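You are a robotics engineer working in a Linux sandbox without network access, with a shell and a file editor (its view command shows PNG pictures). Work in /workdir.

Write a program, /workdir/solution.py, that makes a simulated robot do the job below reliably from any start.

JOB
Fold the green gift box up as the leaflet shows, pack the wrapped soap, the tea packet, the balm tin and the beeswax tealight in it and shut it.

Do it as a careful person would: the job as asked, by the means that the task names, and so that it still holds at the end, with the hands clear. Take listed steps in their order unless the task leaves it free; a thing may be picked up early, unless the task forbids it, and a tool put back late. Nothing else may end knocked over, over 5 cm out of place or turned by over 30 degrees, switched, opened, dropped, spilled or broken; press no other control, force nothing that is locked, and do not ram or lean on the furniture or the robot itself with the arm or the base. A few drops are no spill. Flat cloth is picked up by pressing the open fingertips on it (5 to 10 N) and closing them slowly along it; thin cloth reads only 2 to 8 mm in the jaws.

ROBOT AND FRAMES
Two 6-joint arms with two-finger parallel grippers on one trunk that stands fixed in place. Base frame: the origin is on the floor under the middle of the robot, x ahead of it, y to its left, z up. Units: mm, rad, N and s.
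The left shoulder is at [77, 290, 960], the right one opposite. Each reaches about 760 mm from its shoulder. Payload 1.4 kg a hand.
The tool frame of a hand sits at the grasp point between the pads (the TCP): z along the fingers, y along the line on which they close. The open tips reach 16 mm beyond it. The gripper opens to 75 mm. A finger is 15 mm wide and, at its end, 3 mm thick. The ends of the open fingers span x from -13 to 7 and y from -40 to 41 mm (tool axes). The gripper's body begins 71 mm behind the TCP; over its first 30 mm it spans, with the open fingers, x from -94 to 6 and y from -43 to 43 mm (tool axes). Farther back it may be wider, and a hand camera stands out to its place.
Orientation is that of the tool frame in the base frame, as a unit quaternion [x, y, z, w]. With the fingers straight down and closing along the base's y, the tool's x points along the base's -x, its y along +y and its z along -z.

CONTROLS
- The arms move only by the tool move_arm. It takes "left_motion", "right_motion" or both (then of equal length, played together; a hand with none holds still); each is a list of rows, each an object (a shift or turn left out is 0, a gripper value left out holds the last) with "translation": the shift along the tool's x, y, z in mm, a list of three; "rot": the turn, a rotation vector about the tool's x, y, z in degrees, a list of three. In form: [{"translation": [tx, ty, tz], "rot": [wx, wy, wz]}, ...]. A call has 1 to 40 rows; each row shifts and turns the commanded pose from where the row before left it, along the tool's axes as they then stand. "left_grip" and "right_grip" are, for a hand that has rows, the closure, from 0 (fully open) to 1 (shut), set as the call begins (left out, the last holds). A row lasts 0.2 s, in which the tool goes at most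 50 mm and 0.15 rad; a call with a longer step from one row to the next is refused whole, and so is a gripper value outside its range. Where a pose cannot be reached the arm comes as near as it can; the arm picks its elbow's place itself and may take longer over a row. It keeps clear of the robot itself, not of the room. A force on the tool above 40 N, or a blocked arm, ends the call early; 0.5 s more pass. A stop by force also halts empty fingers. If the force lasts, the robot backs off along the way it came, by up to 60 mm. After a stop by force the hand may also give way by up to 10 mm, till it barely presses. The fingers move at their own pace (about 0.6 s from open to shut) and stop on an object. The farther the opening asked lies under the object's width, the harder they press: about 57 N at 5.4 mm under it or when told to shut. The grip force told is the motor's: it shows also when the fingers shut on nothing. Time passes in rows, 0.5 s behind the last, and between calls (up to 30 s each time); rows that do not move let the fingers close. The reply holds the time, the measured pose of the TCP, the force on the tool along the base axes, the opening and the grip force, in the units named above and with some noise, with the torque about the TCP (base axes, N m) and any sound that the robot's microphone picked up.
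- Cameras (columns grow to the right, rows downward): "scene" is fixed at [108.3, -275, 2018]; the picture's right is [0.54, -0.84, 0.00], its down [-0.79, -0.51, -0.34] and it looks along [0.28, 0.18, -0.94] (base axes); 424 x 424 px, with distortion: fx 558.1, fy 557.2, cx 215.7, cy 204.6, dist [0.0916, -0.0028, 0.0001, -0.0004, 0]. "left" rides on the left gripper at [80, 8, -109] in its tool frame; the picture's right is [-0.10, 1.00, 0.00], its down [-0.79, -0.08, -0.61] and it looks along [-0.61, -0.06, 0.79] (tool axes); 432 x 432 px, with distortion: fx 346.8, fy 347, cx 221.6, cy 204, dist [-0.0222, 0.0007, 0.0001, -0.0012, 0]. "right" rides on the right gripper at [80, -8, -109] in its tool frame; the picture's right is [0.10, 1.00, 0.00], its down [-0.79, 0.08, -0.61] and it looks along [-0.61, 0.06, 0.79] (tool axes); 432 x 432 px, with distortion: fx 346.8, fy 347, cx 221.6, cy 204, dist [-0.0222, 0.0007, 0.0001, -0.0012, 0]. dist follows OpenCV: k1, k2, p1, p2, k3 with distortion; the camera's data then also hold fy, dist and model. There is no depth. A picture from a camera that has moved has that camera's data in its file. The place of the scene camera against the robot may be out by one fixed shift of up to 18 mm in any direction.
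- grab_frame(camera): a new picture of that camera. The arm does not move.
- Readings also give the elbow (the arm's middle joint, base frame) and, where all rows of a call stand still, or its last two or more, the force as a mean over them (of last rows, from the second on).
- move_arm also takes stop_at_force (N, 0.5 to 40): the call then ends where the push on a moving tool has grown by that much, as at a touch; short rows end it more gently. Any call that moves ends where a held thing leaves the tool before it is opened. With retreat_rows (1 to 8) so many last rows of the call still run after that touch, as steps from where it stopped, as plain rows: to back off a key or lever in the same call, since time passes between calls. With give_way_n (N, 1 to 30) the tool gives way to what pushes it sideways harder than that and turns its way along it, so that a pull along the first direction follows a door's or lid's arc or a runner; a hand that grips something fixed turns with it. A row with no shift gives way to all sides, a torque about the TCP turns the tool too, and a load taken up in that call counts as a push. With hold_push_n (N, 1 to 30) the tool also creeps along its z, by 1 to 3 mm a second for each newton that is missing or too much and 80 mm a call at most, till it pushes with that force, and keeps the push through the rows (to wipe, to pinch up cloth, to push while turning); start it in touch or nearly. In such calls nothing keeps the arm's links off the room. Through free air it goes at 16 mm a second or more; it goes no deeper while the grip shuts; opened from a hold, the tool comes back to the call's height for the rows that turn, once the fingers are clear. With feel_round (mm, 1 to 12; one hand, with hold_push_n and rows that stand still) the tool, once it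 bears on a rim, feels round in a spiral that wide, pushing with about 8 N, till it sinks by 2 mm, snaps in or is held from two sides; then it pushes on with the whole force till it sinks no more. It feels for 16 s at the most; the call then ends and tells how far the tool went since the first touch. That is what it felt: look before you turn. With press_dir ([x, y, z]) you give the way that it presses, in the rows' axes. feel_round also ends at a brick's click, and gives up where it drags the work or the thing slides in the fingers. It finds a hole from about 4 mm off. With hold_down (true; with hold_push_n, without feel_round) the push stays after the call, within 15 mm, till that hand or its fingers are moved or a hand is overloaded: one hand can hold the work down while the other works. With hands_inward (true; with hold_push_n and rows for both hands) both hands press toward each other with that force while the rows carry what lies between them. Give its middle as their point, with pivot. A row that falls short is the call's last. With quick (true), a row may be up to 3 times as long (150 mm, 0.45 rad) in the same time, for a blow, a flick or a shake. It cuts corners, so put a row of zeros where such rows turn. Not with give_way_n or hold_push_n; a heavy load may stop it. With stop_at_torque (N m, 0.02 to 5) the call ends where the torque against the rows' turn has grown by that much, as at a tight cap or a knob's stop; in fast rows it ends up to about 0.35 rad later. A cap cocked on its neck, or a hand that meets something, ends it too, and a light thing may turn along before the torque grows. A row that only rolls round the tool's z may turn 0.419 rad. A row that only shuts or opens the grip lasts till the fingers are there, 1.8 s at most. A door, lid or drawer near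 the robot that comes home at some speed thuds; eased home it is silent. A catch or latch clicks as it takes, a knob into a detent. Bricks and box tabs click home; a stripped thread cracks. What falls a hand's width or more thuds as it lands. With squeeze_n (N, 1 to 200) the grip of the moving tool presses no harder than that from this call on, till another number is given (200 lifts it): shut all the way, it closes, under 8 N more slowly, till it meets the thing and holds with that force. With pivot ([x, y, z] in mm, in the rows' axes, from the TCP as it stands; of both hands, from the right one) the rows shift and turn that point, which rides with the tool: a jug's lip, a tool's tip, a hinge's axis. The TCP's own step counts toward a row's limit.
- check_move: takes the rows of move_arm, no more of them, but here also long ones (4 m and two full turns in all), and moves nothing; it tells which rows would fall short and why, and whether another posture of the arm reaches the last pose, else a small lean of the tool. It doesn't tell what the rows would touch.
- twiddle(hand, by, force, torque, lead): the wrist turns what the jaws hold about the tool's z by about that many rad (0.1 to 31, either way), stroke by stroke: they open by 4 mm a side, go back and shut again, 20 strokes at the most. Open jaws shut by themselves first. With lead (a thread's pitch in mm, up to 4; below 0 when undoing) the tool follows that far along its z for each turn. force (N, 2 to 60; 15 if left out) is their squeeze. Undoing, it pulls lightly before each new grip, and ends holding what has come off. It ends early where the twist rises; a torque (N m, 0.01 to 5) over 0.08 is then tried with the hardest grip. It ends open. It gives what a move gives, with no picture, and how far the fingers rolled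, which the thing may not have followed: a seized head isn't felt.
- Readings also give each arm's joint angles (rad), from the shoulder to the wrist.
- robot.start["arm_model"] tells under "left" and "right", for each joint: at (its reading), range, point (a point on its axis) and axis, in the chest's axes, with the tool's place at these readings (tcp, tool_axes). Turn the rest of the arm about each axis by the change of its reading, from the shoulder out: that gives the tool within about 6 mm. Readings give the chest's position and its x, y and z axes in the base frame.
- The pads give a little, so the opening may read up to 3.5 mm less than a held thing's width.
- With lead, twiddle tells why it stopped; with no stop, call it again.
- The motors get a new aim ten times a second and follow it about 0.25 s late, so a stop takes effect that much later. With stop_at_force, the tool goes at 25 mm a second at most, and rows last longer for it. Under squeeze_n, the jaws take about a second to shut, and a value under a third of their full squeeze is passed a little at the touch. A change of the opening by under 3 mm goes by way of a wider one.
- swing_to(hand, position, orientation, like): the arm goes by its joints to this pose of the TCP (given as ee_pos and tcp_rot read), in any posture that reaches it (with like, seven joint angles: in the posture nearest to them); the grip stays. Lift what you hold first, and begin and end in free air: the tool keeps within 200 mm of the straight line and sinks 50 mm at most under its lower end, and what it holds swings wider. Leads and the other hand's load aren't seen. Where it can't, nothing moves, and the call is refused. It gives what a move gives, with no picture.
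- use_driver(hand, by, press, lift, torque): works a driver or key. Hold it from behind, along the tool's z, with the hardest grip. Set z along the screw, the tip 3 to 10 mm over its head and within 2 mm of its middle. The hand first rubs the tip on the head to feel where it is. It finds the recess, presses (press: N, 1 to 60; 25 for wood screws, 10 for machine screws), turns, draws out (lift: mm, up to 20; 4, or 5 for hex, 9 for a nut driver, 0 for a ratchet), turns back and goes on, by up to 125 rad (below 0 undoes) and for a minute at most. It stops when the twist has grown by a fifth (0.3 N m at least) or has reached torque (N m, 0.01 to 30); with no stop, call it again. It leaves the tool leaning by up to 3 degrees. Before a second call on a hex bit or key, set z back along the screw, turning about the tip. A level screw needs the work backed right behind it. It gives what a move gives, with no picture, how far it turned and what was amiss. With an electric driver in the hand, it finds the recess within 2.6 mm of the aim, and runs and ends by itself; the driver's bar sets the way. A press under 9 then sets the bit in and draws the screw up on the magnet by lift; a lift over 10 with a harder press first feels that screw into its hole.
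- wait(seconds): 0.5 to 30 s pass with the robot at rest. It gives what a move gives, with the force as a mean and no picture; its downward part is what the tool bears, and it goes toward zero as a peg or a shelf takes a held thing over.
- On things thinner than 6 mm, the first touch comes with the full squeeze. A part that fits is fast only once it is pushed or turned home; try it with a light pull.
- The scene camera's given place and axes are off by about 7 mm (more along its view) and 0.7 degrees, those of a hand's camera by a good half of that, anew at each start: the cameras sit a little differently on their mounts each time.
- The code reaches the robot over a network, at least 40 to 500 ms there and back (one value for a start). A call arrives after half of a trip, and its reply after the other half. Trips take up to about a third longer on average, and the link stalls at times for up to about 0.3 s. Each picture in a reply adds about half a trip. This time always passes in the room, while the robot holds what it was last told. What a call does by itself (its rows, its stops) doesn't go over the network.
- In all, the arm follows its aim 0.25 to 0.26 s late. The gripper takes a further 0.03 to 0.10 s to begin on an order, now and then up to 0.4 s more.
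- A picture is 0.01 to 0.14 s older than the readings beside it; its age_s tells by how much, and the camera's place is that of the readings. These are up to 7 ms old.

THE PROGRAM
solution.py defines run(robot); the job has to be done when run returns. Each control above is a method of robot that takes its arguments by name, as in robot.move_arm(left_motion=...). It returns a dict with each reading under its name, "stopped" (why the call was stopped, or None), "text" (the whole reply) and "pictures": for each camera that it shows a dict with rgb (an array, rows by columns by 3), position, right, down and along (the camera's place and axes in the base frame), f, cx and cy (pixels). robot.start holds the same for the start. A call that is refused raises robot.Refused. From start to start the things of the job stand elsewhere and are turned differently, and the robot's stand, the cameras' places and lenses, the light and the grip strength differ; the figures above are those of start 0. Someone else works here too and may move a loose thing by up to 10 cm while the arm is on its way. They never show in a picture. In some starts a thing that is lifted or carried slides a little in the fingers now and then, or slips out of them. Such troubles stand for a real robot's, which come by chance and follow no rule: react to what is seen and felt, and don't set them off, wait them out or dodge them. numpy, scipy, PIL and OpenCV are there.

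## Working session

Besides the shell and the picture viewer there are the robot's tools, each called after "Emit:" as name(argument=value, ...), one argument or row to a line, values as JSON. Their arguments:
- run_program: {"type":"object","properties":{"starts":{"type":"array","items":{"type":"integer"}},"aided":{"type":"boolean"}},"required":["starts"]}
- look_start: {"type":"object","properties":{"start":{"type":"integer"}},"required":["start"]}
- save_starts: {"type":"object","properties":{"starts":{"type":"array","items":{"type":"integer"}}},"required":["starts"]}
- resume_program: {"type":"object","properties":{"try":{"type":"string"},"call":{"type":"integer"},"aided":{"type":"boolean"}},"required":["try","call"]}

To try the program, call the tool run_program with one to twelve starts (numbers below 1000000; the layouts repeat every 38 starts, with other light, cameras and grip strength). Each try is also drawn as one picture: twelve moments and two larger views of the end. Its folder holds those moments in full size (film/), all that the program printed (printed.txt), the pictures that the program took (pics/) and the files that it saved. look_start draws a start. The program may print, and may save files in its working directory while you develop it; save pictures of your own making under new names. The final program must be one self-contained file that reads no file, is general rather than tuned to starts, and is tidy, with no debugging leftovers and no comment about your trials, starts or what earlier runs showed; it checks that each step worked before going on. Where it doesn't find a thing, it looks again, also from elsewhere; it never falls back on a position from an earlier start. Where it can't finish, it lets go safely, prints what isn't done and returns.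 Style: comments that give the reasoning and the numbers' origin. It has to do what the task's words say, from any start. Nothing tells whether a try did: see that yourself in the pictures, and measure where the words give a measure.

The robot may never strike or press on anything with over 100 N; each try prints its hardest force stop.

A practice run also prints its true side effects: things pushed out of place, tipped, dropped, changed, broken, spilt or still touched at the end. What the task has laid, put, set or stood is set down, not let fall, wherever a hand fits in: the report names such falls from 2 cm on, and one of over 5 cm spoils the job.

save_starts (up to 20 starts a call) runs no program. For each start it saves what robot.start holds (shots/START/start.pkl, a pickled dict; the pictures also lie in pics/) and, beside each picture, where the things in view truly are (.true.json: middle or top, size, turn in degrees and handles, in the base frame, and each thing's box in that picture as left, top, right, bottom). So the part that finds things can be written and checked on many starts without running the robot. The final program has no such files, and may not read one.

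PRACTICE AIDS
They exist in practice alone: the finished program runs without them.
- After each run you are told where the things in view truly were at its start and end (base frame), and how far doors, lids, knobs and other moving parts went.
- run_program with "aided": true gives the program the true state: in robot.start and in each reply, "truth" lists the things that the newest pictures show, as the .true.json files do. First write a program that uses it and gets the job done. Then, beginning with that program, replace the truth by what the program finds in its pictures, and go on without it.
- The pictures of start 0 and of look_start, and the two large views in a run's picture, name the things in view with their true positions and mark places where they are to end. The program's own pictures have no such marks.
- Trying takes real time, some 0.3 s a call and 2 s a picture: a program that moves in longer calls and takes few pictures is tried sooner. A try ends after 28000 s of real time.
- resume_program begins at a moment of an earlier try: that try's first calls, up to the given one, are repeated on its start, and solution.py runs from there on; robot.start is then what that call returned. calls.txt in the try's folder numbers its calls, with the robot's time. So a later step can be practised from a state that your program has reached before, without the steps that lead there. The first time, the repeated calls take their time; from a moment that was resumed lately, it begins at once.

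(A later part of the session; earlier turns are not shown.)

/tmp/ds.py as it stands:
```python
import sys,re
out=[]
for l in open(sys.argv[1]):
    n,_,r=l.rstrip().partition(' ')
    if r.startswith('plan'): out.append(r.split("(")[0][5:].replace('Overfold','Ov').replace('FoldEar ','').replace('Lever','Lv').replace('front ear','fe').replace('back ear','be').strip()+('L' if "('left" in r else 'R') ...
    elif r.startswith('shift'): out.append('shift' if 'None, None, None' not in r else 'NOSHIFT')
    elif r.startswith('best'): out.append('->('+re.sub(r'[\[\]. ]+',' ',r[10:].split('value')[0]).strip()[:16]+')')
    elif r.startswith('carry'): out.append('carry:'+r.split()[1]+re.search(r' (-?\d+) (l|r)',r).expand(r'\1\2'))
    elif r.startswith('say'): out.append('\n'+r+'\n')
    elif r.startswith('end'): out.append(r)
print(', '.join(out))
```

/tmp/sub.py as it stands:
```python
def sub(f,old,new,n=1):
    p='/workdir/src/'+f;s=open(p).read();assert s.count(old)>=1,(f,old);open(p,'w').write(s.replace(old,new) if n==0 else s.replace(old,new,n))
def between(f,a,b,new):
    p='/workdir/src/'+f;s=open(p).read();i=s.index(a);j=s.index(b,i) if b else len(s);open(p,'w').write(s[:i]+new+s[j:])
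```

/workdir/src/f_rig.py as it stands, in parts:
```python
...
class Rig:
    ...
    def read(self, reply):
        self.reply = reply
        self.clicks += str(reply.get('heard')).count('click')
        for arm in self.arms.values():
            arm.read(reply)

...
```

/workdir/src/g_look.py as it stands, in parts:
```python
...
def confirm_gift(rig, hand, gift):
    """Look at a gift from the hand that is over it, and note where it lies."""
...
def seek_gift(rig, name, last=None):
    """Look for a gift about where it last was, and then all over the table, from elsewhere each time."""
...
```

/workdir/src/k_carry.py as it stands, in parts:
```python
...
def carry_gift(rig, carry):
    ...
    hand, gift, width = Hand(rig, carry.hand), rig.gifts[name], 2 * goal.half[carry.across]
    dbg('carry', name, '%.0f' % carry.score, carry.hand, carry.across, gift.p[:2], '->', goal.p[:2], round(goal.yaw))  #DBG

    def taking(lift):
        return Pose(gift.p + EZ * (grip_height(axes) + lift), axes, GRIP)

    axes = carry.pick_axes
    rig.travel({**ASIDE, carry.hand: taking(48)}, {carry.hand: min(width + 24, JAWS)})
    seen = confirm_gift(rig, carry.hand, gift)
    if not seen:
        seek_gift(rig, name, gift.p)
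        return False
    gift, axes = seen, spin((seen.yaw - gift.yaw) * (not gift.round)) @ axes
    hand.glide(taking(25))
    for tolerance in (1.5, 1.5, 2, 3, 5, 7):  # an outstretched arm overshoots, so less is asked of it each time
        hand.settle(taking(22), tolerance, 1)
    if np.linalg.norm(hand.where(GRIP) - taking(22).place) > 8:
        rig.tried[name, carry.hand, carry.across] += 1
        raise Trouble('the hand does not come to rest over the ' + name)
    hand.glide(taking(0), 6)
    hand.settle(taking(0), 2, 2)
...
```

View /tmp/m.png

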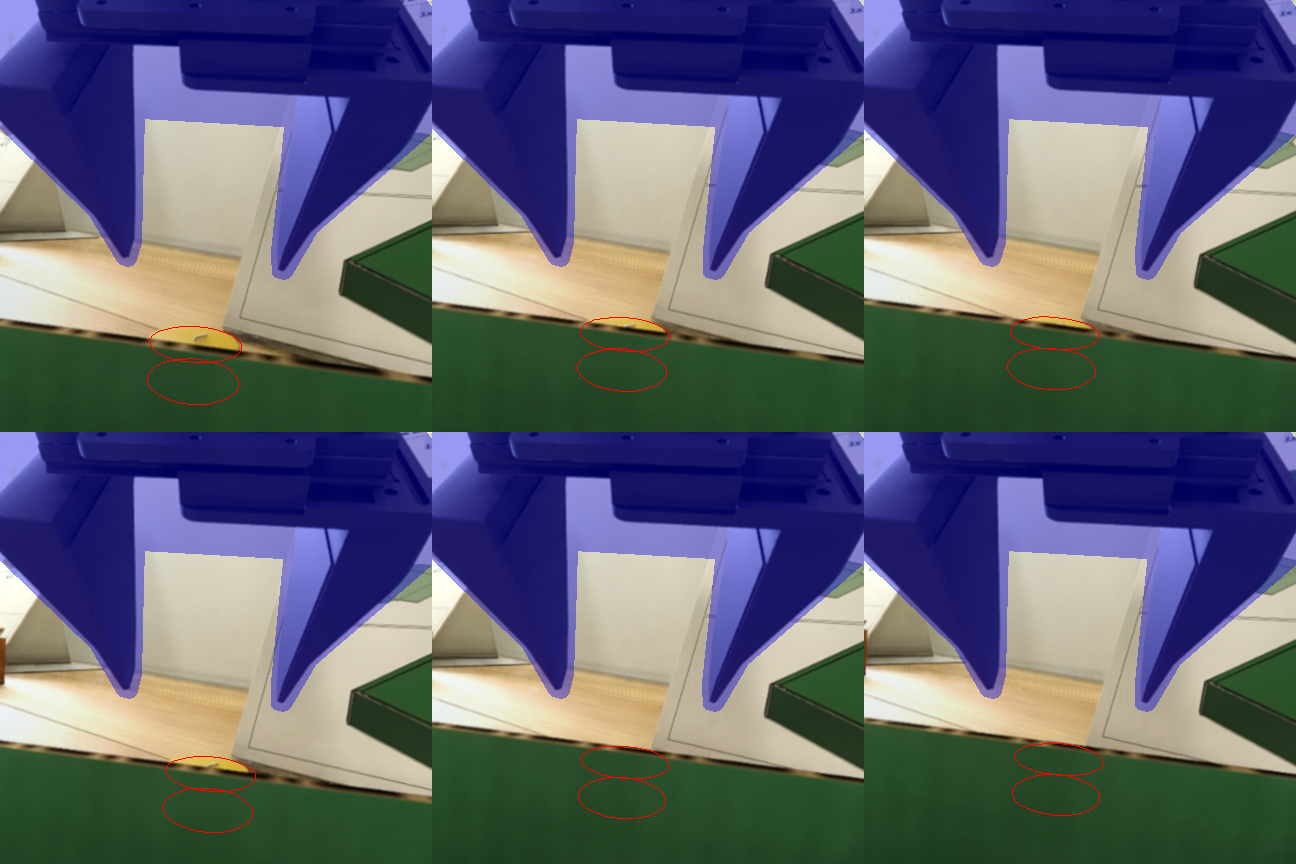

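```bash
cd /workdir; python3 - <<'E'
exec(open('/tmp/sub.py').read())
sub('k_carry.py','''    seen = confirm_gift(rig, carry.hand, gift)
    if not seen:
        seek_gift(rig, name, gift.p)
        return False
    gift, axes''','''    just_seen = rig.tried.pop(('still there', name), False)
    seen = confirm_gift(rig, carry.hand, gift) or just_seen and gift
    if not seen:
        # A wall of the box may hide it from this hand; then the look from above has to do.
        seek_gift(rig, name, gift.p)
        rig.tried['still there', name] = np.linalg.norm(rig.gifts[name].p - gift.p) < 8
        return False
    gift, axes''')
E
cat src/f_rig.py; sed -n 60,200p src/h_plan.py
```

```text
# ---------------------------------------------------------------- moving

JAWS = 75.0  # the gripper's widest opening
ROOM_FRAME = Box(ZERO, 0)


def pointing_down(lean, toward=0, roll=0):
    """Tool axes with the fingers down, and then swung out by lean toward a heading."""
    return spin(toward) @ turn(EY * (180 - lean) * DEG) @ spin(roll)


HOME = {hand: Pose([290, 330 * SIDE[hand], 960], pointing_down(5), ZERO) for hand in HANDS}
ASIDE = {hand: Pose([240, 520 * SIDE[hand], 1000], pointing_down(5), ZERO) for hand in HANDS}  # lets the other arm reach across


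def from_stand(points):
    """Distance to the robot's stand, which fills x < 165, |y| < 420, z < 860, and to the shoulders' posts on it."""
    x, y, z = points[..., 0], np.abs(points[..., 1]), points[..., 2]
    return np.minimum(np.linalg.norm(np.maximum([x - 165, y - 420, z - 860], 0), axis=0),
                      np.linalg.norm([x - 65, y - 300, np.maximum(z - 1000, 0)], axis=0) - 50)


def gift_gaps(balls, gift):
    return (gift.distance(balls[..., :3]) - balls[..., 3] - 3).min(-1)


class Rig:
    """The robot, and what is known of the things before it."""

    def __init__(self, robot):
        self.robot, self.reply = robot, robot.start
        self.arms = {hand: Arm(hand, robot.start) for hand in HANDS}
        self.cameras = {hand: Camera(self.arms[hand], robot.start['pictures'][hand]) for hand in HANDS}
        self.room, self.gifts, self._box = Room(), {}, None
        self.tried = Counter()  # how often each step, and each way of doing one, has been tried
        self.expected = {}  # the angles that the step at hand should leave
        self.clicks = 0  # how many have been heard

    @property
    def box(self):
        return self._box

    @box.setter
    def box(self, box):
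        """The gifts that are in the box move with it."""
        self.gifts = {name: Gift(name, box.at(*self._box.local(gift.p)), gift.yaw + box.yaw - self._box.yaw) if self.is_packed(gift) else gift
                      for name, gift in self.gifts.items()}
        self._box = box

    def is_packed(self, gift):
        return gift.p[2] > TABLE + CARD / 2 and (np.abs(self.box.local(gift.p)[:2]) < (66, 50)).all()

    def loose_gifts(self):
        return [gift for gift in self.gifts.values() if not self.is_packed(gift)]

    def read(self, reply):
        self.reply = reply
        self.clicks += str(reply.get('heard')).count('click')
        for arm in self.arms.values():
            arm.read(reply)

    def run(self, targets, openings=None, **options):
        """Play joint targets on one arm or both; the shorter list waits at its end."""
        count, hitches = max(map(len, targets.values())), 0
        paths = {hand: path + path[-1:] * (count - len(path)) for hand, path in targets.items()}
        grips = {hand + '_grip': 1 - width / JAWS for hand, width in (openings or {}).items()}
        for hand in openings or {}:
            self.arms[hand].pinching = False
        while any(paths.values()):
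            idle = {hand: np.r_[arm.aim, arm.lead] for hand, arm in self.arms.items() if hand not in paths and arm.lead.any()}
            rows = {hand + '_motion': self.arms[hand].rows(path[:40]) for hand, path in paths.items()}
            try:
                self.read(self.robot.move_arm(**rows, **grips, **options))
            except self.robot.Refused as refusal:
                self.recover_commands(paths)
                raise Trouble(refusal) from None
            stop = self.reply['stopped']
            grips = grips if stop else {}
            hitch = re.search(r'row (\d+)', stop) if stop else re.search(r'out of reach.*?row (\d+)', self.reply['text'])
            done = min(int(hitch[1]), 40, max(map(len, paths.values()))) - 1 if hitch else 0 if stop else 40
            paths = {hand: path[done:] for hand, path in paths.items()}
            hitches += bool(stop or hitch)
            if stop:
                for arm in self.arms.values():
                    arm.forget_command(arm.trim * ('blocked' not in stop))
                if hitches > 2 or not self.is_harmless(stop, paths):
                    raise Stopped(stop.split(';')[0])
                # A stop takes the push off both hands; build it up again, and go on.
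                paths.update({hand: [target] * len(next(iter(paths.values()))) for hand, target in idle.items()})
                paths = {hand: [path[0] * np.repeat([1, share], 6) for share in (0, 0.3, 0.6, 0.85)] + path
                         for hand, path in paths.items()}
            elif hitch:
                self.recover_commands(paths)
                if hitches > 2:
                    raise CutShort('the robot cut a move short')

    def is_harmless(self, stop, paths):
        """Whether a stop came of a tap on the table, of stiff card at the goal, or of card passing between open jaws."""
        if 'held thing' in stop:
            return not any(arm.pinching for arm in self.arms.values())
        return all(np.linalg.norm(forward(hand, path[0][:6])[0] - self.arms[hand].read_p) < 14 for hand, path in paths.items())

    def recover_commands(self, hands):
        """Rows that were cut short leave the command unknown; a swing to where the hand is sets it anew."""
        for hand in hands:
            self.arms[hand].forget_command(self.arms[hand].trim)
            try:
                self.read(self.robot.swing_to(hand=hand, position=self.reply[hand + '_ee_pos'],
                                              orientation=self.reply[hand + '_tcp_rot'],
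                                              like=self.reply[hand + '_joint angles']))
            except self.robot.Refused:
                pass

    def snap(self, hand):
        picture = self.robot.grab_frame(camera=hand)['pictures'][hand]
        view = View(self.cameras[hand], picture, self.arms[OTHER[hand]].balls_now())
        view.mask(self.gifts.values())
        return view

    def clearance(self, balls, gifts, cloud=None):
        """Room to spare (mm) between an arm and all but the other arm, for one set of balls or an array of sets.

        The stand and the mapped things are given 12 mm. Table and box count only when the box's cloud is given.
        """
        balls = np.delete(balls, np.s_[UPPER:UPPER + 5], -2)
        centres, radii = balls[..., :3], balls[..., 3]
        gaps = np.minimum(from_stand(centres), self.room.distance(centres)) - 12
        gaps[..., MOTOR] = np.minimum(gaps[..., MOTOR], centres[..., MOTOR, 2] - TABLE - 55)  # above the box's walls
        if cloud is not None:
            gaps = np.min([gaps, centres[..., 2] - TABLE - 3, cloud.query(centres, distance_upper_bound=90)[0] - 2], 0)
        return np.min([(gaps - radii).min(-1)] + [gift_gaps(balls, gift) for gift in gifts], 0)

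    def route(self, hand, goal, opening, other=None):
        """Targets that take a hand to a pose through free air, and its balls along them.

        If the other arm's balls are given, the way leads round those too.
        """
        arm = self.arms[hand]
        cloud = self.box and cKDTree(self.box.cloud())
        start, end, home = arm.aim, arm.target(goal)[:6], arm.target(HOME[hand])[:6]

        def raised(q, lift, drawn_in=0):
            p, tool = arm.true(q)[:2]
            for back in drawn_in + np.array([0, 30, 60, 100, -50]):
                above, slack = arm.solve(p + EZ * lift + unit((arm.origin - p) * [1, 1, 0]) * back, tool)[:2]
                if slack > 0.08:
                    return above
            return q

        def balls_at(q):
            p, tool, points, _ = arm.true(q)
            return np.vstack([arm.balls(p, tool, points, opening), np.c_[p + arm.load @ tool.T, [2] * len(arm.load)]])

        detours = [(30,), (70,), (140,), (220,), (50, 100), (110, 180)]
        best = (-np.inf,)
        for stops in ([], *([raised(start, *detour), raised(end, *detour)] for detour in detours),
                      [raised(start, 90), home, raised(end, 90)], [home]):
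            corners = [start, *stops, end]
            path = [target for a, b in zip(corners, corners[1:]) for target in arm.joint_line(a, b)]
            joints = [start] + [target[:6] for target in path]
            balls = np.array([balls_at(start)] + [balls_at(q) for a, b in zip(joints, joints[1:]) for q in blend(a, b, 2)])
            gaps = self.clearance(balls, self.gifts.values(), cloud)
            if other is not None:
                gaps = np.minimum(gaps, [ball_gap(own, other) - 12 for own in balls])
            wanted = min(gaps[0], gaps[-1], 18) - 2
            if gaps.min() > best[0] + 2:
                best = gaps.min(), path, balls[::2]
            if gaps.min() >= wanted:
                break
        if best[0] < min(gaps[0], gaps[-1] * (other is None), 0) - 6:
            raise Trouble('no free way for the %s hand' % hand)
        return best[1:]

    def travel(self, goals, openings=None, detour=True):
        """Take one hand or both to poses: at once if they keep clear of each other, else in turn."""
        openings = openings or {}
        widths = {hand: max(arm.opening, openings.get(hand, 0)) for hand, arm in self.arms.items()}
        now = {hand: arm.balls_now() for hand, arm in self.arms.items()}
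        paths, balls = {}, {hand: [now[hand]] for hand in HANDS}

        def go(first):
            for hand in goals:
                self.arms[hand].trim[:] = 0
            self.run({hand: [np.r_[self.arms[hand].aim, np.zeros(6)]] * waits(hand, first) + path
                      for hand, path in paths.items()}, openings)

        def waits(hand, first):
            return len(paths[first]) if first and hand != first else 0

        for hand, goal in goals.items():
            paths[hand], balls[hand] = self.route(hand, goal, widths[hand])
        wanted = max(12, min(30, *(ball_gap(balls['left'][k], balls['right'][k]) - 3 for k in (0, -1))))
        for first in (None, *goals):
            moments = range(sum(map(len, paths.values())) + 1)
            if all(ball_gap(*(balls[hand][np.clip(k - waits(hand, first), 0, len(balls[hand]) - 1)] for hand in HANDS))
                   >= wanted for k in moments):
                return go(first)
        for first in goals:
            try:
                paths[first], there = self.route(first, goals[first], widths[first], now[OTHER[first]])
                for second in goals.keys() - {first}:
                    paths[second] = self.route(second, goals[second], widths[second], there[-1])[0]
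            except Trouble:
                continue
            return go(first)
        dbg('  travel by way of home', detour)  #DBG
        if not detour:
            raise Trouble("the hands are in each other's way")
        self.travel(HOME, detour=False)
        self.travel(goals, openings, detour=False)

    def let_go(self):
        """Ease the fingers open, and draw low hands back the way they point. One that holds the card down goes last."""
        low = [arm for arm in self.arms.values() if arm.where(TIP)[2] < TABLE + 130]
        for arm in sorted(low, key=lambda arm: -arm.opening - arm.where(TIP)[2]):
            hand, pose = Hand(self, arm.hand), arm.pose()
            hand.untrim()
            with suppress(Trouble):  # a stop has taken the strain off as well
                hand.play([pose] * 3)
                # Springy card follows the jaws as they open.
                for _ in range(4 * (arm.opening > 1)):
                    hand.play([pose] * 3, min(arm.opening + 14, JAWS), squeeze_n=200)
                    if self.reply[arm.hand + '_grip_force'] < 0.6 or arm.opening > JAWS - 2:
                        break
            for way in (unit(EZ - pose.axes[:, 2]), EZ):
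                with suppress(Trouble):
                    hand.play([arm.pose().moved(way * 70 * f) for f in blend(0, 1, 6)])
                    break


class Hand:
    """An arm that is given poses, and tells places, in the frame of the thing it works on."""

    def __init__(self, rig, name, frame=ROOM_FRAME):
        self.rig, self.name, self.arm, self.frame = rig, name, rig.arms[name], frame

    def target(self, pose):
        return self.arm.target(pose.within(self.frame))

    def where(self, point):
        return (self.arm.where(point) - self.frame.p) @ self.frame.axes

    def play(self, poses, opening=None, **options):
        play_together({self: poses}, None if opening is None else {self.name: opening}, **options)

    def glide(self, goal, step=12):
        """Go to a pose in a straight line."""
        poses = self.arm.aimed_pose().line_to(goal.within(self.frame), step)
        self.rig.run({self.name: [self.arm.target(pose) for pose in poses]})

    def settle(self, goal, tolerance=1.5, tries=3):
        settle_together({self: goal}, tolerance, tries)

    def pinch(self, pose, force):
        """Shut the jaws on something with a force (N), and tell how thick it is."""
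        self.play([pose] * 7, 0, squeeze_n=force)
        self.arm.pinching = True
        return self.arm.opening

    def sag(self, pose):
        """How far (mm) under a pose the hand sinks if nothing meets its push."""
        target = self.target(pose)
        return forward(self.name, target[:6])[0][2] - forward(self.name, target[:6] + target[6:])[0][2]

    def untrim(self):
        self.arm.trim[:] = 0


def play_together(poses, openings=None, **options):
    targets = {hand.name: [hand.target(pose) for pose in path] for hand, path in poses.items()}
    next(iter(poses)).rig.run(targets, openings, **options)


def settle_together(goals, tolerance, tries):
    """Friction leaves the joints short of their aim; nudge them until the fingertips are within tolerance (mm)."""
    for _ in range(tries):
        moves = {}
        for hand, goal in goals.items():
            twisted = np.linalg.norm(turn_between(hand.arm.pose().axes, hand.frame.axes @ goal.axes)) > 0.005 * (tolerance + 1.5)
            miss = hand.where(TIP) - goal.p - goal.axes @ TIP
            # Friction alone shows as up to about 8 N; beyond that the hand rests on something.
            resting = miss[2] > 0 and hand.arm.force[2] + sum(force[2] for _, force in goal.pushes) > 9
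            if not resting and (twisted or np.linalg.norm(miss) > tolerance):
                hand.arm.correct(hand.target(goal))
                moves[hand] = [goal] * 2
        if not moves:
            return
        play_together(moves)
        return [self.ways[k] for k in ways[best]], margins, costs[best], balls


def low_corner(axes):
    """x of that corner of a fingertip which meets a level surface first."""
    return -5 * np.clip(axes[2, 0] / 0.1, -1, 1)


# How a holding hand may lean, toward which heading, and rolled by how much.
STANCES = list(product((10, 18, 25, 32, 40, 48), range(0, 360, 30), (0, 45, -45, 90, -90)))
STANCE_AXES = [pointing_down(*stance) for stance in STANCES]


def holding(spots, cloud, shortlist=300):
    """The part of a hand that presses the card down, on one of some spots given as (need, x, y, z)."""
    ways = [(spot[1:], k) for spot in spots for k in range(len(STANCES))]
    needs = np.repeat([spot[0] for spot in spots], len(STANCES))
    costs = 0.05 * np.array([STANCES[k][0] for _, k in ways]) + 40 * np.maximum(0, 1 - Hold.FORCE / needs)
    keys = [[Pose((x, y, z + lift), STANCE_AXES[k]) for lift in (0, 50)] for (x, y, z), k in ways]
    return Part(ways, costs, keys, 0, cloud, np.minimum(needs, Hold.FORCE), shortlist)


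class Hold(Hand):
    """A hand that presses the card on the table with its shut fingertips."""

    FORCE = 20.0

    def __init__(self, rig, name, way, force=FORCE):
        super().__init__(rig, name, rig.box)
        self.spot, self.axes, self.force = np.array(way[0], float), STANCE_AXES[way[1]], force
        self.corner = np.array([low_corner(self.axes), 0, 16])

    def pose(self, height, share=0):
        return Pose(self.spot + EZ * height, self.axes, self.corner, -EZ * self.force * share)

    def landing(self):
        return [self.pose(height) for height in (38, 26, 16, 10, 6, 3, 0, -2)]

    def press(self):
        poses = self.landing()
        while True:
            try:
                return self.play(poses + [self.pose(0, share) for share in blend(0, 1, 5)])
            except Stopped:  # the arm counts as blocked a little sooner in some postures
                poses, self.force = [], 0.8 * self.force
                if self.force < 10:
                    raise

    def release(self):
        self.play([self.pose(0, share) for share in (0.6, 0.3, 0)] + [self.pose(height) for height in (10, 30, 50)])


class Step:
    """Something done to the box by a working hand, mostly with the other one's help.

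    A step is laid out in the box's own frame, so it can be tried for size wherever the box may stand.
    """

    help = None  # the other hand's part
    # Key poses of the helper and of the worker that must clear each other, and how far the former is sunk.
    meetings = ((0, slice(None), 0), (0, slice(None), 40), (1, 0, 0))
    footing = ()  # places that must have the table under them

    def __init__(self, box, name):
        self.box, self.name, self.label = Box(ZERO, 0, box.angles), name, (type(self).__name__, name)

    def mismatch(self, way, other_ways):
        """Cost of combining a way with each of the helper's."""
        return 0

    def stands(self, rig, box, margin=0):
        return all(rig.room.inside(box.at(*point)) > margin for point in self.footing)

    def plan(self, rig, boxes, gifts, floor=NO_PLAN.score):
        """The best pair of ways above a floor, with the box at these places. Ways tried before count less."""
        best = NO_PLAN._replace(score=floor)
        for hand in HANDS * self.stands(rig, boxes[0]):
            ways, margins, costs, balls = self.work.rate(rig, hand, boxes, gifts)
            costs = costs + [5 * rig.tried[self.label, hand, way] for way in ways]
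            helper = None
            for k in np.argsort(costs - worth(margins)):
                if worth(margins[k]) - costs[k] <= best.score:
                    break
                if not self.help:
                    best = Plan(worth(margins[k]) - costs[k], hand, ways[k], None, balls[k])
                    break
                helper = helper or self.help.rate(rig, OTHER[hand], boxes, gifts)
                other_ways, other_margins, other_costs, other_balls = helper
                if not other_ways:
                    break
                cost = costs[k] + other_costs + self.mismatch(ways[k], other_ways)
                margin = np.minimum(other_margins, margins[k])
                order = np.argsort(cost - worth(margin))
                for some in np.split(order, range(20, len(order), 20)):
                    if worth(margin[some[0]]) - cost[some[0]] <= best.score:
                        break
                    # The robot judges arms by their commands, and a pressing hand's lies some 40 mm lower.
                    gaps = [self.gaps(other_balls[some, theirs] - [0, 0, sunk, 0], balls[k, own]) - 12
                            for theirs, own, sunk in self.meetings]
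                    scores = worth(np.minimum(margin[some], np.min(gaps, 0))) - cost[some]
                    if scores.max() > best.score:
                        j = some[scores.argmax()]
                        best = Plan(scores.max(), hand, ways[k], other_ways[j], np.vstack([balls[k], other_balls[j]]))
        return best if best.hand else NO_PLAN

    @staticmethod
    def gaps(sets, balls):
        """Gap between some balls and each of several sets. Neighbours overlap, so the outermost will do."""
        sets, balls = sets[..., OUTERMOST, :], balls[..., OUTERMOST, :].reshape(-1, 4)
        nearest = (cdist(sets[..., :3].reshape(-1, 3), balls[:, :3]) - balls[:, 3]).min(1)
        return (nearest.reshape(len(sets), -1) - sets[..., 3]).min(1)

    def take_up(self, rig, plan, hover, opening):
        """Bring the hands over their places, look once more, and have the helper hold the card down."""
        other = OTHER[plan.hand]
        waiting = Hold(rig, other, plan.other_way).pose(50).within(rig.box) if self.help else ASIDE[other]
        rig.travel({plan.hand: hover.within(rig.box), other: waiting}, {plan.hand: opening, other: 0})
        confirm_box(rig, plan.hand)
        hold = self.help and Hold(rig, other, plan.other_way)
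        if hold:
            hold.press()
        return Hand(rig, plan.hand, rig.box), hold
```

```bash
cd /workdir; cat src/j_shift.py; cat /tmp/dryall.sh; cat res2.py mk2.sh
```

```text
# ---------------------------------------------------------------- shifting the box

NEAR_ENOUGH = 25.0  # mm from its goal within which the box is left


def between(start, goal, f):
    return Box(start.p + (goal.p - start.p) * f, start.yaw + wrap(goal.yaw - start.yaw) * f, start.angles)


def stages(start, goal, count=3):
    return [between(start, goal, f) for f in np.linspace(0, 1, count)]


def shift_of(start, goal):
    """The farthest that either end of the box moves (mm)."""
    return max(np.linalg.norm(goal.at(0, y, 0) - start.at(0, y, 0)) for y in (-100, 230))


class Drag(Step):
    """Slide the card along with shut fingertips pressed on it: the pads hold better than the table does.

    Two hands can turn it too. One hand alone, near the middle, only draws it along.
    """

    FORCE = 8.0
    OVERSHOOT = 1.22  # the card creeps under the pads, and follows about four fifths of the way
    meetings = [(k, k, 0) for k in (0, 1, 2, 4)]

    def __init__(self, box, hands):
        super().__init__(box, 'box')

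        def pressing(rows, shortlist):
            spots = [(self.FORCE, x, y, CARD) for x in (-45, 0, 45) for y in rows if lies_flat(box, y)]
            return holding(spots, self.box.cloud(), shortlist)

        self.work = pressing((150, 190, 225) if hands == 2 else (20, 95), 30)
        self.help = pressing((-95, -30, 20), 100) if hands == 2 else None

    def perform(self, rig, plan, goal):
        holds = [Hold(rig, name, way) for name, way in ((plan.hand, plan.way), (OTHER[plan.hand], plan.other_way)) if way]
        rig.travel({**ASIDE, **{hold.name: hold.pose(50).within(rig.box) for hold in holds}}, dict.fromkeys(HANDS, 0))
        confirm_box(rig, plan.hand)
        start, leads = rig.box, {hold: ZERO for hold in holds}

        def spot(hold, f):
            return between(start, goal, f).at(*hold.spot)

        def play(steps):
            def pose(hold, f, height, press, pull):
                friction = unit(spot(hold, f + 0.01) - spot(hold, f) + 1e-9) * 0.5 * self.FORCE
                return Pose(spot(hold, f) + EZ * height + leads[hold] * pull, between(start, goal, f).axes @ hold.axes,
                            hold.corner, friction * pull - EZ * self.FORCE * press)

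            rig.run({hold.name: [hold.arm.target(pose(hold, *step)) for step in steps] for hold in holds})

        def misses(f):
            return np.array([spot(hold, f) - hold.arm.where(hold.corner) for hold in holds]) * [1, 1, 0]

        play([(0, height, 0, 0) for height in (38, 26, 16, 10, 6, 3, 0, -2)] + [(0, 0, press, 0) for press in (0.4, 0.8, 1)])
        at_first = misses(0)
        marks = blend(0, 1, int(shift_of(start, goal) / 7) + 2)
        for part in np.split(marks, range(10, len(marks), 10)) + [[1, 1, 1]] * 3:
            play([(f, 0, 1, 1) for f in part])
            behind = misses(part[-1]) - at_first
            dbg('  drag %.2f' % part[-1], *behind[:, :2])  #DBG
            if part[-1] == 1 and np.abs(behind).max() < 5:
                break
            leads = {hold: np.clip(leads[hold] + 0.7 * miss, -30, 30) for hold, miss in zip(holds, behind)}
        play([(1, 0, share, share ** 2) for share in (0.7, 0.4, 0.1)] + [(1, height, 0, 0) for height in (10, 30, 50, 70)])


class Tow(Step):
    """Once the front wall is locked it is stiff enough to be a handle."""

    OVERSHOOT = 1.0

    def __init__(self, box):
        super().__init__(box, 'box')
        ways = list(product((0, -35, 35), FLIPS, (0, 15, -15, 30, -30)))
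        self.work = Part(ways, [0.05 * abs(x) + 0.1 * abs(lean) for x, _, lean in ways],
                         [[self.pose(way, lift) for lift in (0, 60)] for way in ways], 30, self.box.cloud(family('front')))

    def pose(self, way, lift=0):
        return Pose([way[0], -65, 30 + lift], straddle(EY, *way[1:], 0))

    def perform(self, rig, plan, goal):
        hand, _ = self.take_up(rig, plan, self.pose(plan.way, 60), 30)
        grip, start = self.pose(plan.way), rig.box
        hand.settle(self.pose(plan.way, 45), 2.5)
        hand.glide(grip, 8)
        hand.settle(grip, 2)
        if not 4 < hand.pinch(grip, 30) < 14:
            if hand.arm.opening > 14 and rig.box.angles['back'] < 25:  # the inner wall has sprung out
                rig.box, rig.expected = rig.box.bent({'top': 80, 'inner': 60}), {'top': 80}
            raise Trouble('the front wall is not in the fingers')
        hand = Hand(rig, plan.hand)
        hand.play([grip.within(box) for box in stages(start, goal, int(shift_of(start, goal) / 10) + 3)])
        hand.frame = goal
        hand.settle(grip, 3, 2)
        hand.play([self.pose(plan.way, lift) for lift in (0, 0, 0, 10, 25, 45, 65)], 30, squeeze_n=200)


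def box_clearance(rig, boxes):
    """Room (mm) between the box at these places and the other things on the table."""
    cloud = Box(ZERO, 0, boxes[0].angles).cloud()
    return min(rig.room.distance(box.p + cloud @ box.axes.T).min() for box in boxes)


def ground_of(boxes):
    """Points of the box that are low enough to meet a gift, at all these places."""
    cloud = Box(ZERO, 0, boxes[0].angles).cloud()
    return np.vstack([box.p + cloud[cloud[:, 2] < 25] @ box.axes.T for box in boxes])


def gifts_in_the_way(rig, start, goal):
    """Loose gifts that the box would sweep along, or that would lie too near it at the goal."""
    sweep, there = ground_of(stages(start, goal, 7)[1:]), ground_of([goal])
    return [gift for gift in rig.loose_gifts()
            if gift.side_distance(sweep).min() < 12 or gift.side_distance(there).min() < 30]


def free_places(rig):
    """Other places, on a grid, to which the box can be slid without meeting anything that is mapped."""
    box, facing = rig.box, 180 * round(rig.box.yaw / 180)
    least = min(20, box_clearance(rig, [box]))
    places = [Box((x, y), facing + yaw, box.angles)
              for x in np.arange(max(rig.room.near + 45, 310), 570, 30) for y in range(-300, 301, 50)
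              for yaw in range(-30, 31, 15)]
    return [place for place in places if abs(place.at(0, 80, 0)[1]) < 210 and shift_of(box, place) > NEAR_ENOUGH
            and box_clearance(rig, [place]) >= 20 and box_clearance(rig, stages(box, place, 5)) >= least - 5]


def gifts_under(rig, plan):
    """Loose gifts that lie where a plan has the hands."""
    return [gift for gift in rig.loose_gifts() if plan.hand and gift_gaps(plan.balls, gift).min() < 3]


def best_place(rig, steps, floor):
    """The place for the box that suits the next step, and as many as may be of those after it; None if there is none.

    Each step that can be done there saves a shift of the box, and counts 8; a gift that has to make room costs 5.
    """
    def plan_at(place, step, least):
        # The box ends up to 12 mm beside the place that it was meant for.
        return step.plan(rig, [place], [], least) if step.stands(rig, place, 12) else NO_PLAN

    def attempt(place):
        return steps[0].label, *place.p, place.yaw

    plans = {place: plan_at(place, steps[0], floor) for place in free_places(rig)}
    values = {place: min(plan.score, 6) - 0.01 * shift_of(rig.box, place) - 20 * rig.tried[attempt(place)]
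              - 5 * len({*gifts_in_the_way(rig, rig.box, place), *gifts_under(rig, plan)})
              for place, plan in plans.items() if plan.hand}
    if not values:
        return None
    going = [place for place in values if plans[place].score > GOOD + 2]
    for step in steps[1:]:
        going = sorted(going, key=values.get, reverse=True)[:40]
        later = {place: plan_at(place, step, GOOD + 2).score for place in going}
        going = [place for place in going if later[place] > GOOD + 2]
        for place in going:
            values[place] += 8 + 0.3 * min(later[place], 4)
    place = max(values, key=values.get)
    dbg('best place', place.p[:2], place.yaw, '%.0f value %.0f' % (plans[place].score, values[place]), 'of', len(plans), len(values))  #DBG
    rig.tried[attempt(place)] += 1
    return place


def packing_place(rig):
    """The place where the box can be shut, and to which the fewest gifts have to be carried in two goes."""
    shut, trial = Shut(rig.box), copy(rig)
    scores = {place: shut.plan(rig, [place], [], GOOD + 2).score for place in free_places(rig) + [rig.box]}
    in_the_way = {place: gifts_in_the_way(rig, rig.box, place) for place in scores if scores[place] > GOOD + 2}
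    values = {place: 0.3 * min(scores[place], 8) - 0.01 * shift_of(rig.box, place) - 4 * (len(gifts) + (place is not rig.box))
              for place, gifts in in_the_way.items()}
    best = -np.inf, rig.box
    for place in sorted(values, key=values.get, reverse=True):
        if values[place] <= best[0]:
            break
        trial.box = place
        carries = [plan_carries(trial, gift, [berth(place, gift.name)])[0] for gift in rig.loose_gifts() if gift not in in_the_way[place]]
        value = values[place] - sum(np.interp(carry.score, (GOOD, GOOD + 1, 4), (5, 2, 0)) for carry in carries)
        best = max(best, (value, place), key=lambda entry: entry[0])
    dbg('best place', best[1].p[:2], best[1].yaw, '%.0f value %.0f' % (scores[best[1]], best[0]), 'for packing of', len(values))  #DBG
    return best[1]


def shift_box(rig, goal):
    """Take the box to a place, or as far toward it as the arms reach, in few pulls."""
    for _ in range(4):
        if shift_of(rig.box, goal) < NEAR_ENOUGH:
            return
        if not all(park(rig, gift.name, ground_of(stages(rig.box, goal, 7))) for gift in gifts_in_the_way(rig, rig.box, goal)):
            return
        box = rig.box
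        if is_locked(box):
            options = [(Tow(box), goal, 0)]
        else:
            options = [(Drag(box, 2), goal, 0), (Drag(box, 1), Box(goal.p, box.yaw, box.angles), 14)]
        pulls = [(step, between(box, end, f), cost + 20 * (1 - f)) for step, end, cost in options for f in (1, 0.6, 0.3)]
        pulls = [(step.plan(rig, stages(box, between(box, end, step.OVERSHOOT)), rig.loose_gifts()), step, end, cost)
                 for step, end, cost in pulls
                 if shift_of(box, end) > 15 and box_clearance(rig, [end]) > min(10, box_clearance(rig, [box]))]
        plan, step, end, _ = max(pulls, key=lambda pull: pull[0].score - pull[3], default=(NO_PLAN,) * 4)
        dbg('shift', plan[:4], 'to', getattr(end, 'p', 0), getattr(end, 'yaw', 0))  #DBG
        if plan.score < WORST:
            return
        step.perform(rig, plan, between(box, end, step.OVERSHOOT))
        rig.box = end
        check_box(rig)
#!/bin/bash
# dryall.sh run_start ...
printf '%s\n' "$@" | xargs -P 2 -I{} sh -c 'OUT=/tmp/dry_{}.txt python3 /tmp/dry.py {} > /tmp/dry_{}.out 2>&1'
for r in "$@"; do echo "== $r $(tail -1 /tmp/dry_$r.out)"; grep -A12 Traceback /tmp/dry_$r.out | tail -6; python3 /tmp/ds.py /tmp/dry_$r.txt; done
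# usage: res2.py MAX_STEPS [run call [python edits of S]]
import sys,pickle,base64,zlib,glob
R=None
if len(sys.argv)>2:
    S=pickle.load(open(glob.glob(f'/workdir/runs/{sys.argv[2]}*/log.pkl')[0],'rb'))['states'][int(sys.argv[3])]
    if len(sys.argv)>4: exec(sys.argv[4])
    R=base64.b64encode(zlib.compress(pickle.dumps(S))).decode()
open('/workdir/src/z_a.py','w').write('\nRESUME, MAX_STEPS = %r, %s\n'%(R,sys.argv[1]))
#!/bin/bash
# usage: mk2.sh [final]   builds solution.py from src
cd /workdir; cat src/[a-y]_*.py > /tmp/all.py
if [ "$1" = final ]; then grep -v '#DBG' /tmp/all.py > solution.py; else cat /tmp/all.py src/z_*.py > solution.py; fi
python3 -m py_compile solution.py
```

```bash
cd /workdir; python3 res2.py 99; ./mk2.sh; /tmp/dryall.sh 065_start100:606 065_start101; python3 -m pyflakes solution.py 2>/dev/null | head
```

```text
== 065_start100:606 KeyError: 606
Traceback (most recent call last):
  File "/tmp/dry.py", line 38, in <module>
    run_,_,call=arg.partition(':');St=pickle.load(open(f'/workdir/runs/{run_}/log.pkl','rb'))['states'];S=St[int(call) if call else min(St)]
                                                                                                          ~~^^^^^^^^^^^^^^^^^^^^^^^^^^^^^^^^
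KeyError: 606
== 065_start101 rows 3649 pics 102
Lv side+ -40R, ->(439 -250 30 -4), shift, shift, Lv side+ -8R, Ov side+ -40R, ->(439 50 30 -7), carry:soap13l, carry:tea14r, shift, Ov side+ -8L, Lv side- -40R, ->(499 -50 30 -4), shift, Lv side- -4L, Ov side- 3R, fe+ -40R, ->(439 -250 0 5), shift, fe+ 5R, fe- 7R, be+ -1R, be- 7R, Ov top 3R, Ov front -18R, ->(439 -100 15 1), shift, Ov front 1R, RollIn front 6R, Lv wing+ 3L, Ov wing+ -40R, ->(529 -100 30 -0), shift, Ov wing+ -0L, Lv wing- -40R, ->(559 -150 15 2), shift, Lv wing- 2L, Ov wing- 1R, Lv flap 2L, Ov flap 12L, StandBack back -17L, ->(499 -150 15 -7), shift, StandBack back -7L, ->(469 -50 30 9), shift, carry:tea-6r, carry:soap-7l, carry:balm11l, carry:tealight-3l, Shut lid 9L, PressLid lid 14L, 
say done
, end  cpu 49
Traceback (most recent call last):
  File "/tmp/ds.py", line 3, in <module>
    for l in open(sys.argv[1]):
             ~~~~^^^^^^^^^^^^^
FileNotFoundError: [Errno 2] No such file or directory: '/tmp/dry_065_start100:606.txt'
```

```bash
cd /workdir; grep -n " state " runs/065_start100/lines.txt | tail -9 | head -3; c=$(grep " state " runs/065_start100/lines.txt | tail -7 | head -1 | awk '{print $3}'); /tmp/dryall.sh 065_start100:$c
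```

```text
222:523   state 521 cpu 43
246:591   state 589 cpu 47
251:606   state 604 cpu 56
== 065_start100:604 rows 638 pics 16
carry:tea-27l, carry:tea6l, carry:soap-4l, carry:balm3l, carry:tealight10r, Shut lid 9L, PressLid lid 14R, 
say done
, end  cpu 7
```

Emit:
run_program(
  starts=[76,77,79,81,83,84,87,89,90,107,111,138],
  aided=true,
)

```text
start 76: the program ran to its end; ended at 1446 s after 695 calls; force stops 0; side effects: none; picture: runs/066_start76/film.png
truly, at the start (base frame, mm): green gift box middle [479.0, -285.0, 731.0], turned 0.0 degrees; wrapped soap middle [619.0, 116.0, 739.0], turned 119.0 degrees; green gift box inside top [479.0, -284.0, 733.0], turned 0.0 degrees; tea packet middle [498.0, 197.0, 739.0], turned -25.0 degrees; balm tin middle [387.0, 161.0, 739.0], turned -88.0 degrees; beeswax tealight middle [537.0, 81.0, 738.0], turned -22.0 degrees; green gift box left lid wing middle [378.0, -101.0, 731.0], turned to 0.0 degrees (shut 90.0, open 0.0); green gift box left back ear middle [368.0, -193.0, 731.0], turned to 0.0 degrees (shut 90.0, open 0.0); green gift box lid middle [478.0, -103.0, 731.0], turned to -0.0 degrees (shut 90.0, open 0.0); green gift box lid flap middle [477.0, -19.0, 731.0], turned to 0.0 degrees (shut 90.0, open 0.0); mould tube middle [452.0, 370.0, 772.0], turned -90.0 degrees; green gift box back wall middle [479.0, -191.0, 731.0], turned to -0.0 degrees (shut 90.0, open 0.0); green gift box left side middle [368.0, -286.0, 731.0], turned to -0.0 degrees (shut 90.0, open 0.0); mould tube middle [537.0, 370.0, 772.0], turned -90.0 degrees; green gift box right lid wing middle [578.0, -99.0, 731.0], turned to 0.0 degrees (shut 90.0, open 0.0); mould tube middle [452.0, 445.0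, 772.0], turned -90.0 degrees
truly, at the end (base frame, mm): green gift box middle [387.0, -59.0, 731.0], turned -28.0 degrees; green gift box inside top [388.0, -57.0, 733.0], turned -28.0 degrees; mould tube middle [452.0, 370.0, 772.0], turned -90.0 degrees; mould tube middle [452.0, 445.0, 772.0], turned -90.0 degrees; green gift box wall top middle [356.0, -117.0, 781.0], turned to 89.0 degrees (shut 90.0, open 0.0); green gift box front wall middle [354.0, -120.0, 756.0], turned to 89.4 degrees (shut 90.0, open 0.0); green gift box inner wall middle [358.0, -114.0, 756.0], turned to 90.7 degrees (shut 90.0, open 0.0); green gift box lid flap middle [360.0, -110.0, 754.0], turned to 83.7 degrees (shut 90.0, open 0.0); green gift box left front ear middle [305.0, -90.0, 756.0], turned to 89.6 degrees (shut 90.0, open 0.0); mould tube middle [537.0, 370.0, 772.0], turned -90.0 degrees; mould tube middle [537.0, 445.0, 772.0], turned -90.0 degrees; green gift box lid middle [390.0, -53.0, 777.0], turned to 95.3 degrees (shut 90.0, open 0.0); green gift box right side middle [463.0, -99.0, 756.0], turned to 90.3 degrees (shut 90.0, open 0.0); green gift box right lid wing middle [461.0, -92.0, 759.0], turned to 93.4 degrees (shut 90.0, open 0.0); green gift box left side middle [310.0, -18.0, 756.0], turned to 89.8 degrees (shut 90.0, open 0.0); green gift box left lid wing middle [316.0, -16.0, 759.0], turned to 87.9 degrees (shut 90.0, open 0.0)
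truly, parts that move: green gift box left lid wing turns from 90 (shut) to 0 (open) degrees: 0 at the start, 0 to 159.1 on the way, 87.9 at the end; green gift box left back ear turns from 90 (shut) to 0 (open) degrees: 0 at the start, -65.5 to 160.7 on the way, 89.4 at the end; green gift box lid turns from 90 (shut) to 0 (open) degrees: -0 at the start, -0.4 to 95.3 on the way, 95.3 at the end; green gift box lid flap turns from 90 (shut) to 0 (open) degrees: 0 at the start, 0 to 113.7 on the way, 83.7 at the end; green gift box back wall turns from 90 (shut) to 0 (open) degrees: -0 at the start, -3.6 to 90.6 on the way, 87.6 at the end; green gift box left side turns from 90 (shut) to 0 (open) degrees: -0 at the start, -0 to 157.9 on the way, 89.8 at the end; green gift box right lid wing turns from 90 (shut) to 0 (open) degrees: 0 at the start, 0 to 164.1 on the way, 93.4 at the end; green gift box left front ear turns from 90 (shut) to 0 (open) degrees: -0 at the start, -69.2 to 158.2 on the way, 89.6 at the end
The box is folded, packed and shut.
695 end front 89 top 89 inner 91 back 88 lid 95 flap 84 side+ 90 side- 90 front ear+ 90 front ear- 90 back ear+ 90 back ear- 89 wing+ 93 wing- 88 cpu 73

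start 77: the program ran to its end; ended at 1480 s after 754 calls; force stops 0; side effects: none; picture: runs/066_start77/film.png
truly, at the start (base frame, mm): green gift box middle [502.0, -274.0, 731.0], turned 8.0 degrees; wrapped soap middle [524.0, 108.0, 739.0], turned -61.0 degrees; green gift box inside top [502.0, -272.0, 733.0], turned 8.0 degrees; tea packet middle [604.0, 319.0, 739.0], turned -101.0 degrees; balm tin middle [389.0, 166.0, 739.0], turned -170.0 degrees; beeswax tealight middle [610.0, 92.0, 738.0], turned -51.0 degrees; green gift box left lid wing middle [378.0, -103.0, 731.0], turned to 0.0 degrees (shut 90.0, open 0.0); green gift box left back ear middle [380.0, -196.0, 731.0], turned to 0.0 degrees (shut 90.0, open 0.0); mould tube middle [452.0, 495.0, 772.0], turned -90.0 degrees; mould tube middle [452.0, 420.0, 772.0], turned -90.0 degrees; green gift box lid middle [478.0, -93.0, 731.0], turned to -0.0 degrees (shut 90.0, open 0.0); green gift box left side middle [392.0, -288.0, 731.0], turned to 0.0 degrees (shut 90.0, open 0.0); green gift box back wall middle [490.0, -181.0, 731.0], turned to -0.0 degrees (shut 90.0, open 0.0); green gift box lid flap middle [467.0, -10.0, 731.0], turned to 0.0 degrees (shut 90.0, open 0.0); mould tube middle [537.0, 495.0, 772.0], turned -90.0 degrees; mould tube middle [537.0, 420.0, 772.0], turned -90.0 degrees
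truly, at the end (base frame, mm): green gift box middle [381.0, -59.0, 731.0], turned -30.0 degrees; green gift box wall top middle [348.0, -116.0, 781.0], turned to 90.0 degrees (shut 90.0, open 0.0); green gift box front wall middle [346.0, -119.0, 756.0], turned to 89.5 degrees (shut 90.0, open 0.0); green gift box inner wall middle [349.0, -114.0, 756.0], turned to 90.5 degrees (shut 90.0, open 0.0); green gift box lid flap middle [351.0, -110.0, 754.0], turned to 82.8 degrees (shut 90.0, open 0.0); green gift box left front ear middle [298.0, -88.0, 756.0], turned to 89.6 degrees (shut 90.0, open 0.0); green gift box lid middle [384.0, -53.0, 777.0], turned to 95.3 degrees (shut 90.0, open 0.0); green gift box right side middle [456.0, -103.0, 756.0], turned to 89.8 degrees (shut 90.0, open 0.0); green gift box right lid wing middle [453.0, -96.0, 759.0], turned to 92.9 degrees (shut 90.0, open 0.0); mould tube middle [537.0, 495.0, 772.0], turned -90.0 degrees; green gift box left lid wing middle [315.0, -15.0, 759.0], turned to 98.1 degrees (shut 90.0, open 0.0); green gift box left side middle [306.0, -16.0, 756.0], turned to 89.8 degrees (shut 90.0, open 0.0); green gift box left back ear middle [363.0, 27.0, 756.0], turned to 89.4 degrees (shut 90.0, open 0.0); green gift box back wall middle [416.0, 1.0, 756.0], turned to 87.6 degrees (shut 90.0, open 0.0); wick pin middle [682.0, 403.0, 800.0], turned -90.0 degrees; wick pin middle [682.0, 437.0, 800.0], turned -90.0 degrees
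truly, parts that move: green gift box left lid wing turns from 90 (shut) to 0 (open) degrees: 0 at the start, 0 to 172 on the way, 98.1 at the end; green gift box left back ear turns from 90 (shut) to 0 (open) degrees: 0 at the start, -44.8 to 165.4 on the way, 89.4 at the end; green gift box lid turns from 90 (shut) to 0 (open) degrees: -0 at the start, -0.1 to 95.4 on the way, 95.3 at the end; green gift box left side turns from 90 (shut) to 0 (open) degrees: 0 at the start, 0 to 152.3 on the way, 89.8 at the end; green gift box back wall turns from 90 (shut) to 0 (open) degrees: -0 at the start, -0.7 to 90.6 on the way, 87.6 at the end; green gift box lid flap turns from 90 (shut) to 0 (open) degrees: 0 at the start, 0 to 115.6 on the way, 82.8 at the end; green gift box left front ear turns from 90 (shut) to 0 (open) degrees: -0 at the start, -50.4 to 161.7 on the way, 89.6 at the end; green gift box wall top turns from 90 (shut) to 0 (open) degrees: -0 at the start, -0.9 to 155.3 on the way, 90 at the end
The box is folded, packed and shut.
754 end front 90 top 90 inner 90 back 88 lid 95 flap 83 side+ 90 side- 90 front ear+ 90 front ear- 90 back ear+ 89 back ear- 89 wing+ 93 wing- 98 cpu 93

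start 79: the program ran to its end; ended at 2326 s after 1030 calls; force stops 1, the hardest at 40 N; side effects: none; picture: runs/066_start79/film.png
truly, at the start (base frame, mm): green gift box middle [334.0, -242.0, 731.0], turned 2.0 degrees; wrapped soap middle [422.0, 89.0, 739.0], turned 151.0 degrees; green gift box inside top [334.0, -240.0, 733.0], turned 2.0 degrees; tea packet middle [264.0, 150.0, 739.0], turned 35.0 degrees; balm tin middle [375.0, 215.0, 739.0], turned -152.0 degrees; beeswax tealight middle [328.0, 67.0, 738.0], turned -16.0 degrees; green gift box back wall middle [331.0, -148.0, 731.0], turned to -0.0 degrees (shut 90.0, open 0.0); green gift box lid flap middle [325.0, 24.0, 731.0], turned to 0.0 degrees (shut 90.0, open 0.0); green gift box right back ear middle [442.0, -145.0, 731.0], turned to 0.0 degrees (shut 90.0, open 0.0); green gift box lid middle [328.0, -60.0, 731.0], turned to -0.0 degrees (shut 90.0, open 0.0); green gift box right side middle [446.0, -238.0, 731.0], turned to 0.0 degrees (shut 90.0, open 0.0); green gift box left back ear middle [220.0, -152.0, 731.0], turned to 0.0 degrees (shut 90.0, open 0.0); green gift box right lid wing middle [428.0, -53.0, 731.0], turned to 0.0 degrees (shut 90.0, open 0.0); green gift box left side middle [223.0, -246.0, 731.0], turned to -0.0 degrees (shut 90.0, open 0.0); green gift box left lid wing middle [228.0, -60.0, 731.0], turned to 0.0 degrees (shut 90.0, open 0.0); green gift box front wall middle [338.0, -335.0, 731.0], turned to -0.0 degrees (shut 90.0, open 0.0)
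truly, at the end (base frame, mm): green gift box middle [363.0, -171.0, 731.0], turned -13.0 degrees; green gift box inside top [364.0, -170.0, 733.0], turned -13.0 degrees; mould tube middle [302.0, 370.0, 772.0], turned -90.0 degrees; green gift box wall top middle [348.0, -236.0, 780.0], turned to 95.0 degrees (shut 90.0, open 0.0); mould tube middle [387.0, 370.0, 772.0], turned -90.0 degrees; mould tube middle [302.0, 445.0, 772.0], turned -90.0 degrees; green gift box front wall middle [348.0, -239.0, 756.0], turned to 89.5 degrees (shut 90.0, open 0.0); green gift box inner wall middle [349.0, -232.0, 756.0], turned to 85.3 degrees (shut 90.0, open 0.0); green gift box lid flap middle [350.0, -228.0, 754.0], turned to 83.1 degrees (shut 90.0, open 0.0); mould tube middle [387.0, 445.0, 772.0], turned -90.0 degrees; green gift box lid middle [365.0, -165.0, 777.0], turned to 95.3 degrees (shut 90.0, open 0.0); green gift box left side middle [279.0, -152.0, 756.0], turned to 89.9 degrees (shut 90.0, open 0.0); green gift box left lid wing middle [286.0, -149.0, 759.0], turned to 95.6 degrees (shut 90.0, open 0.0); green gift box right side middle [447.0, -191.0, 756.0], turned to 90.2 degrees (shut 90.0, open 0.0); green gift box left back ear middle [320.0, -94.0, 756.0], turned to 89.4 degrees (shut 90.0, open 0.0); green gift box back wall middle [379.0, -103.0, 756.0], turned to 87.6 degrees (shut 90.0, open 0.0)
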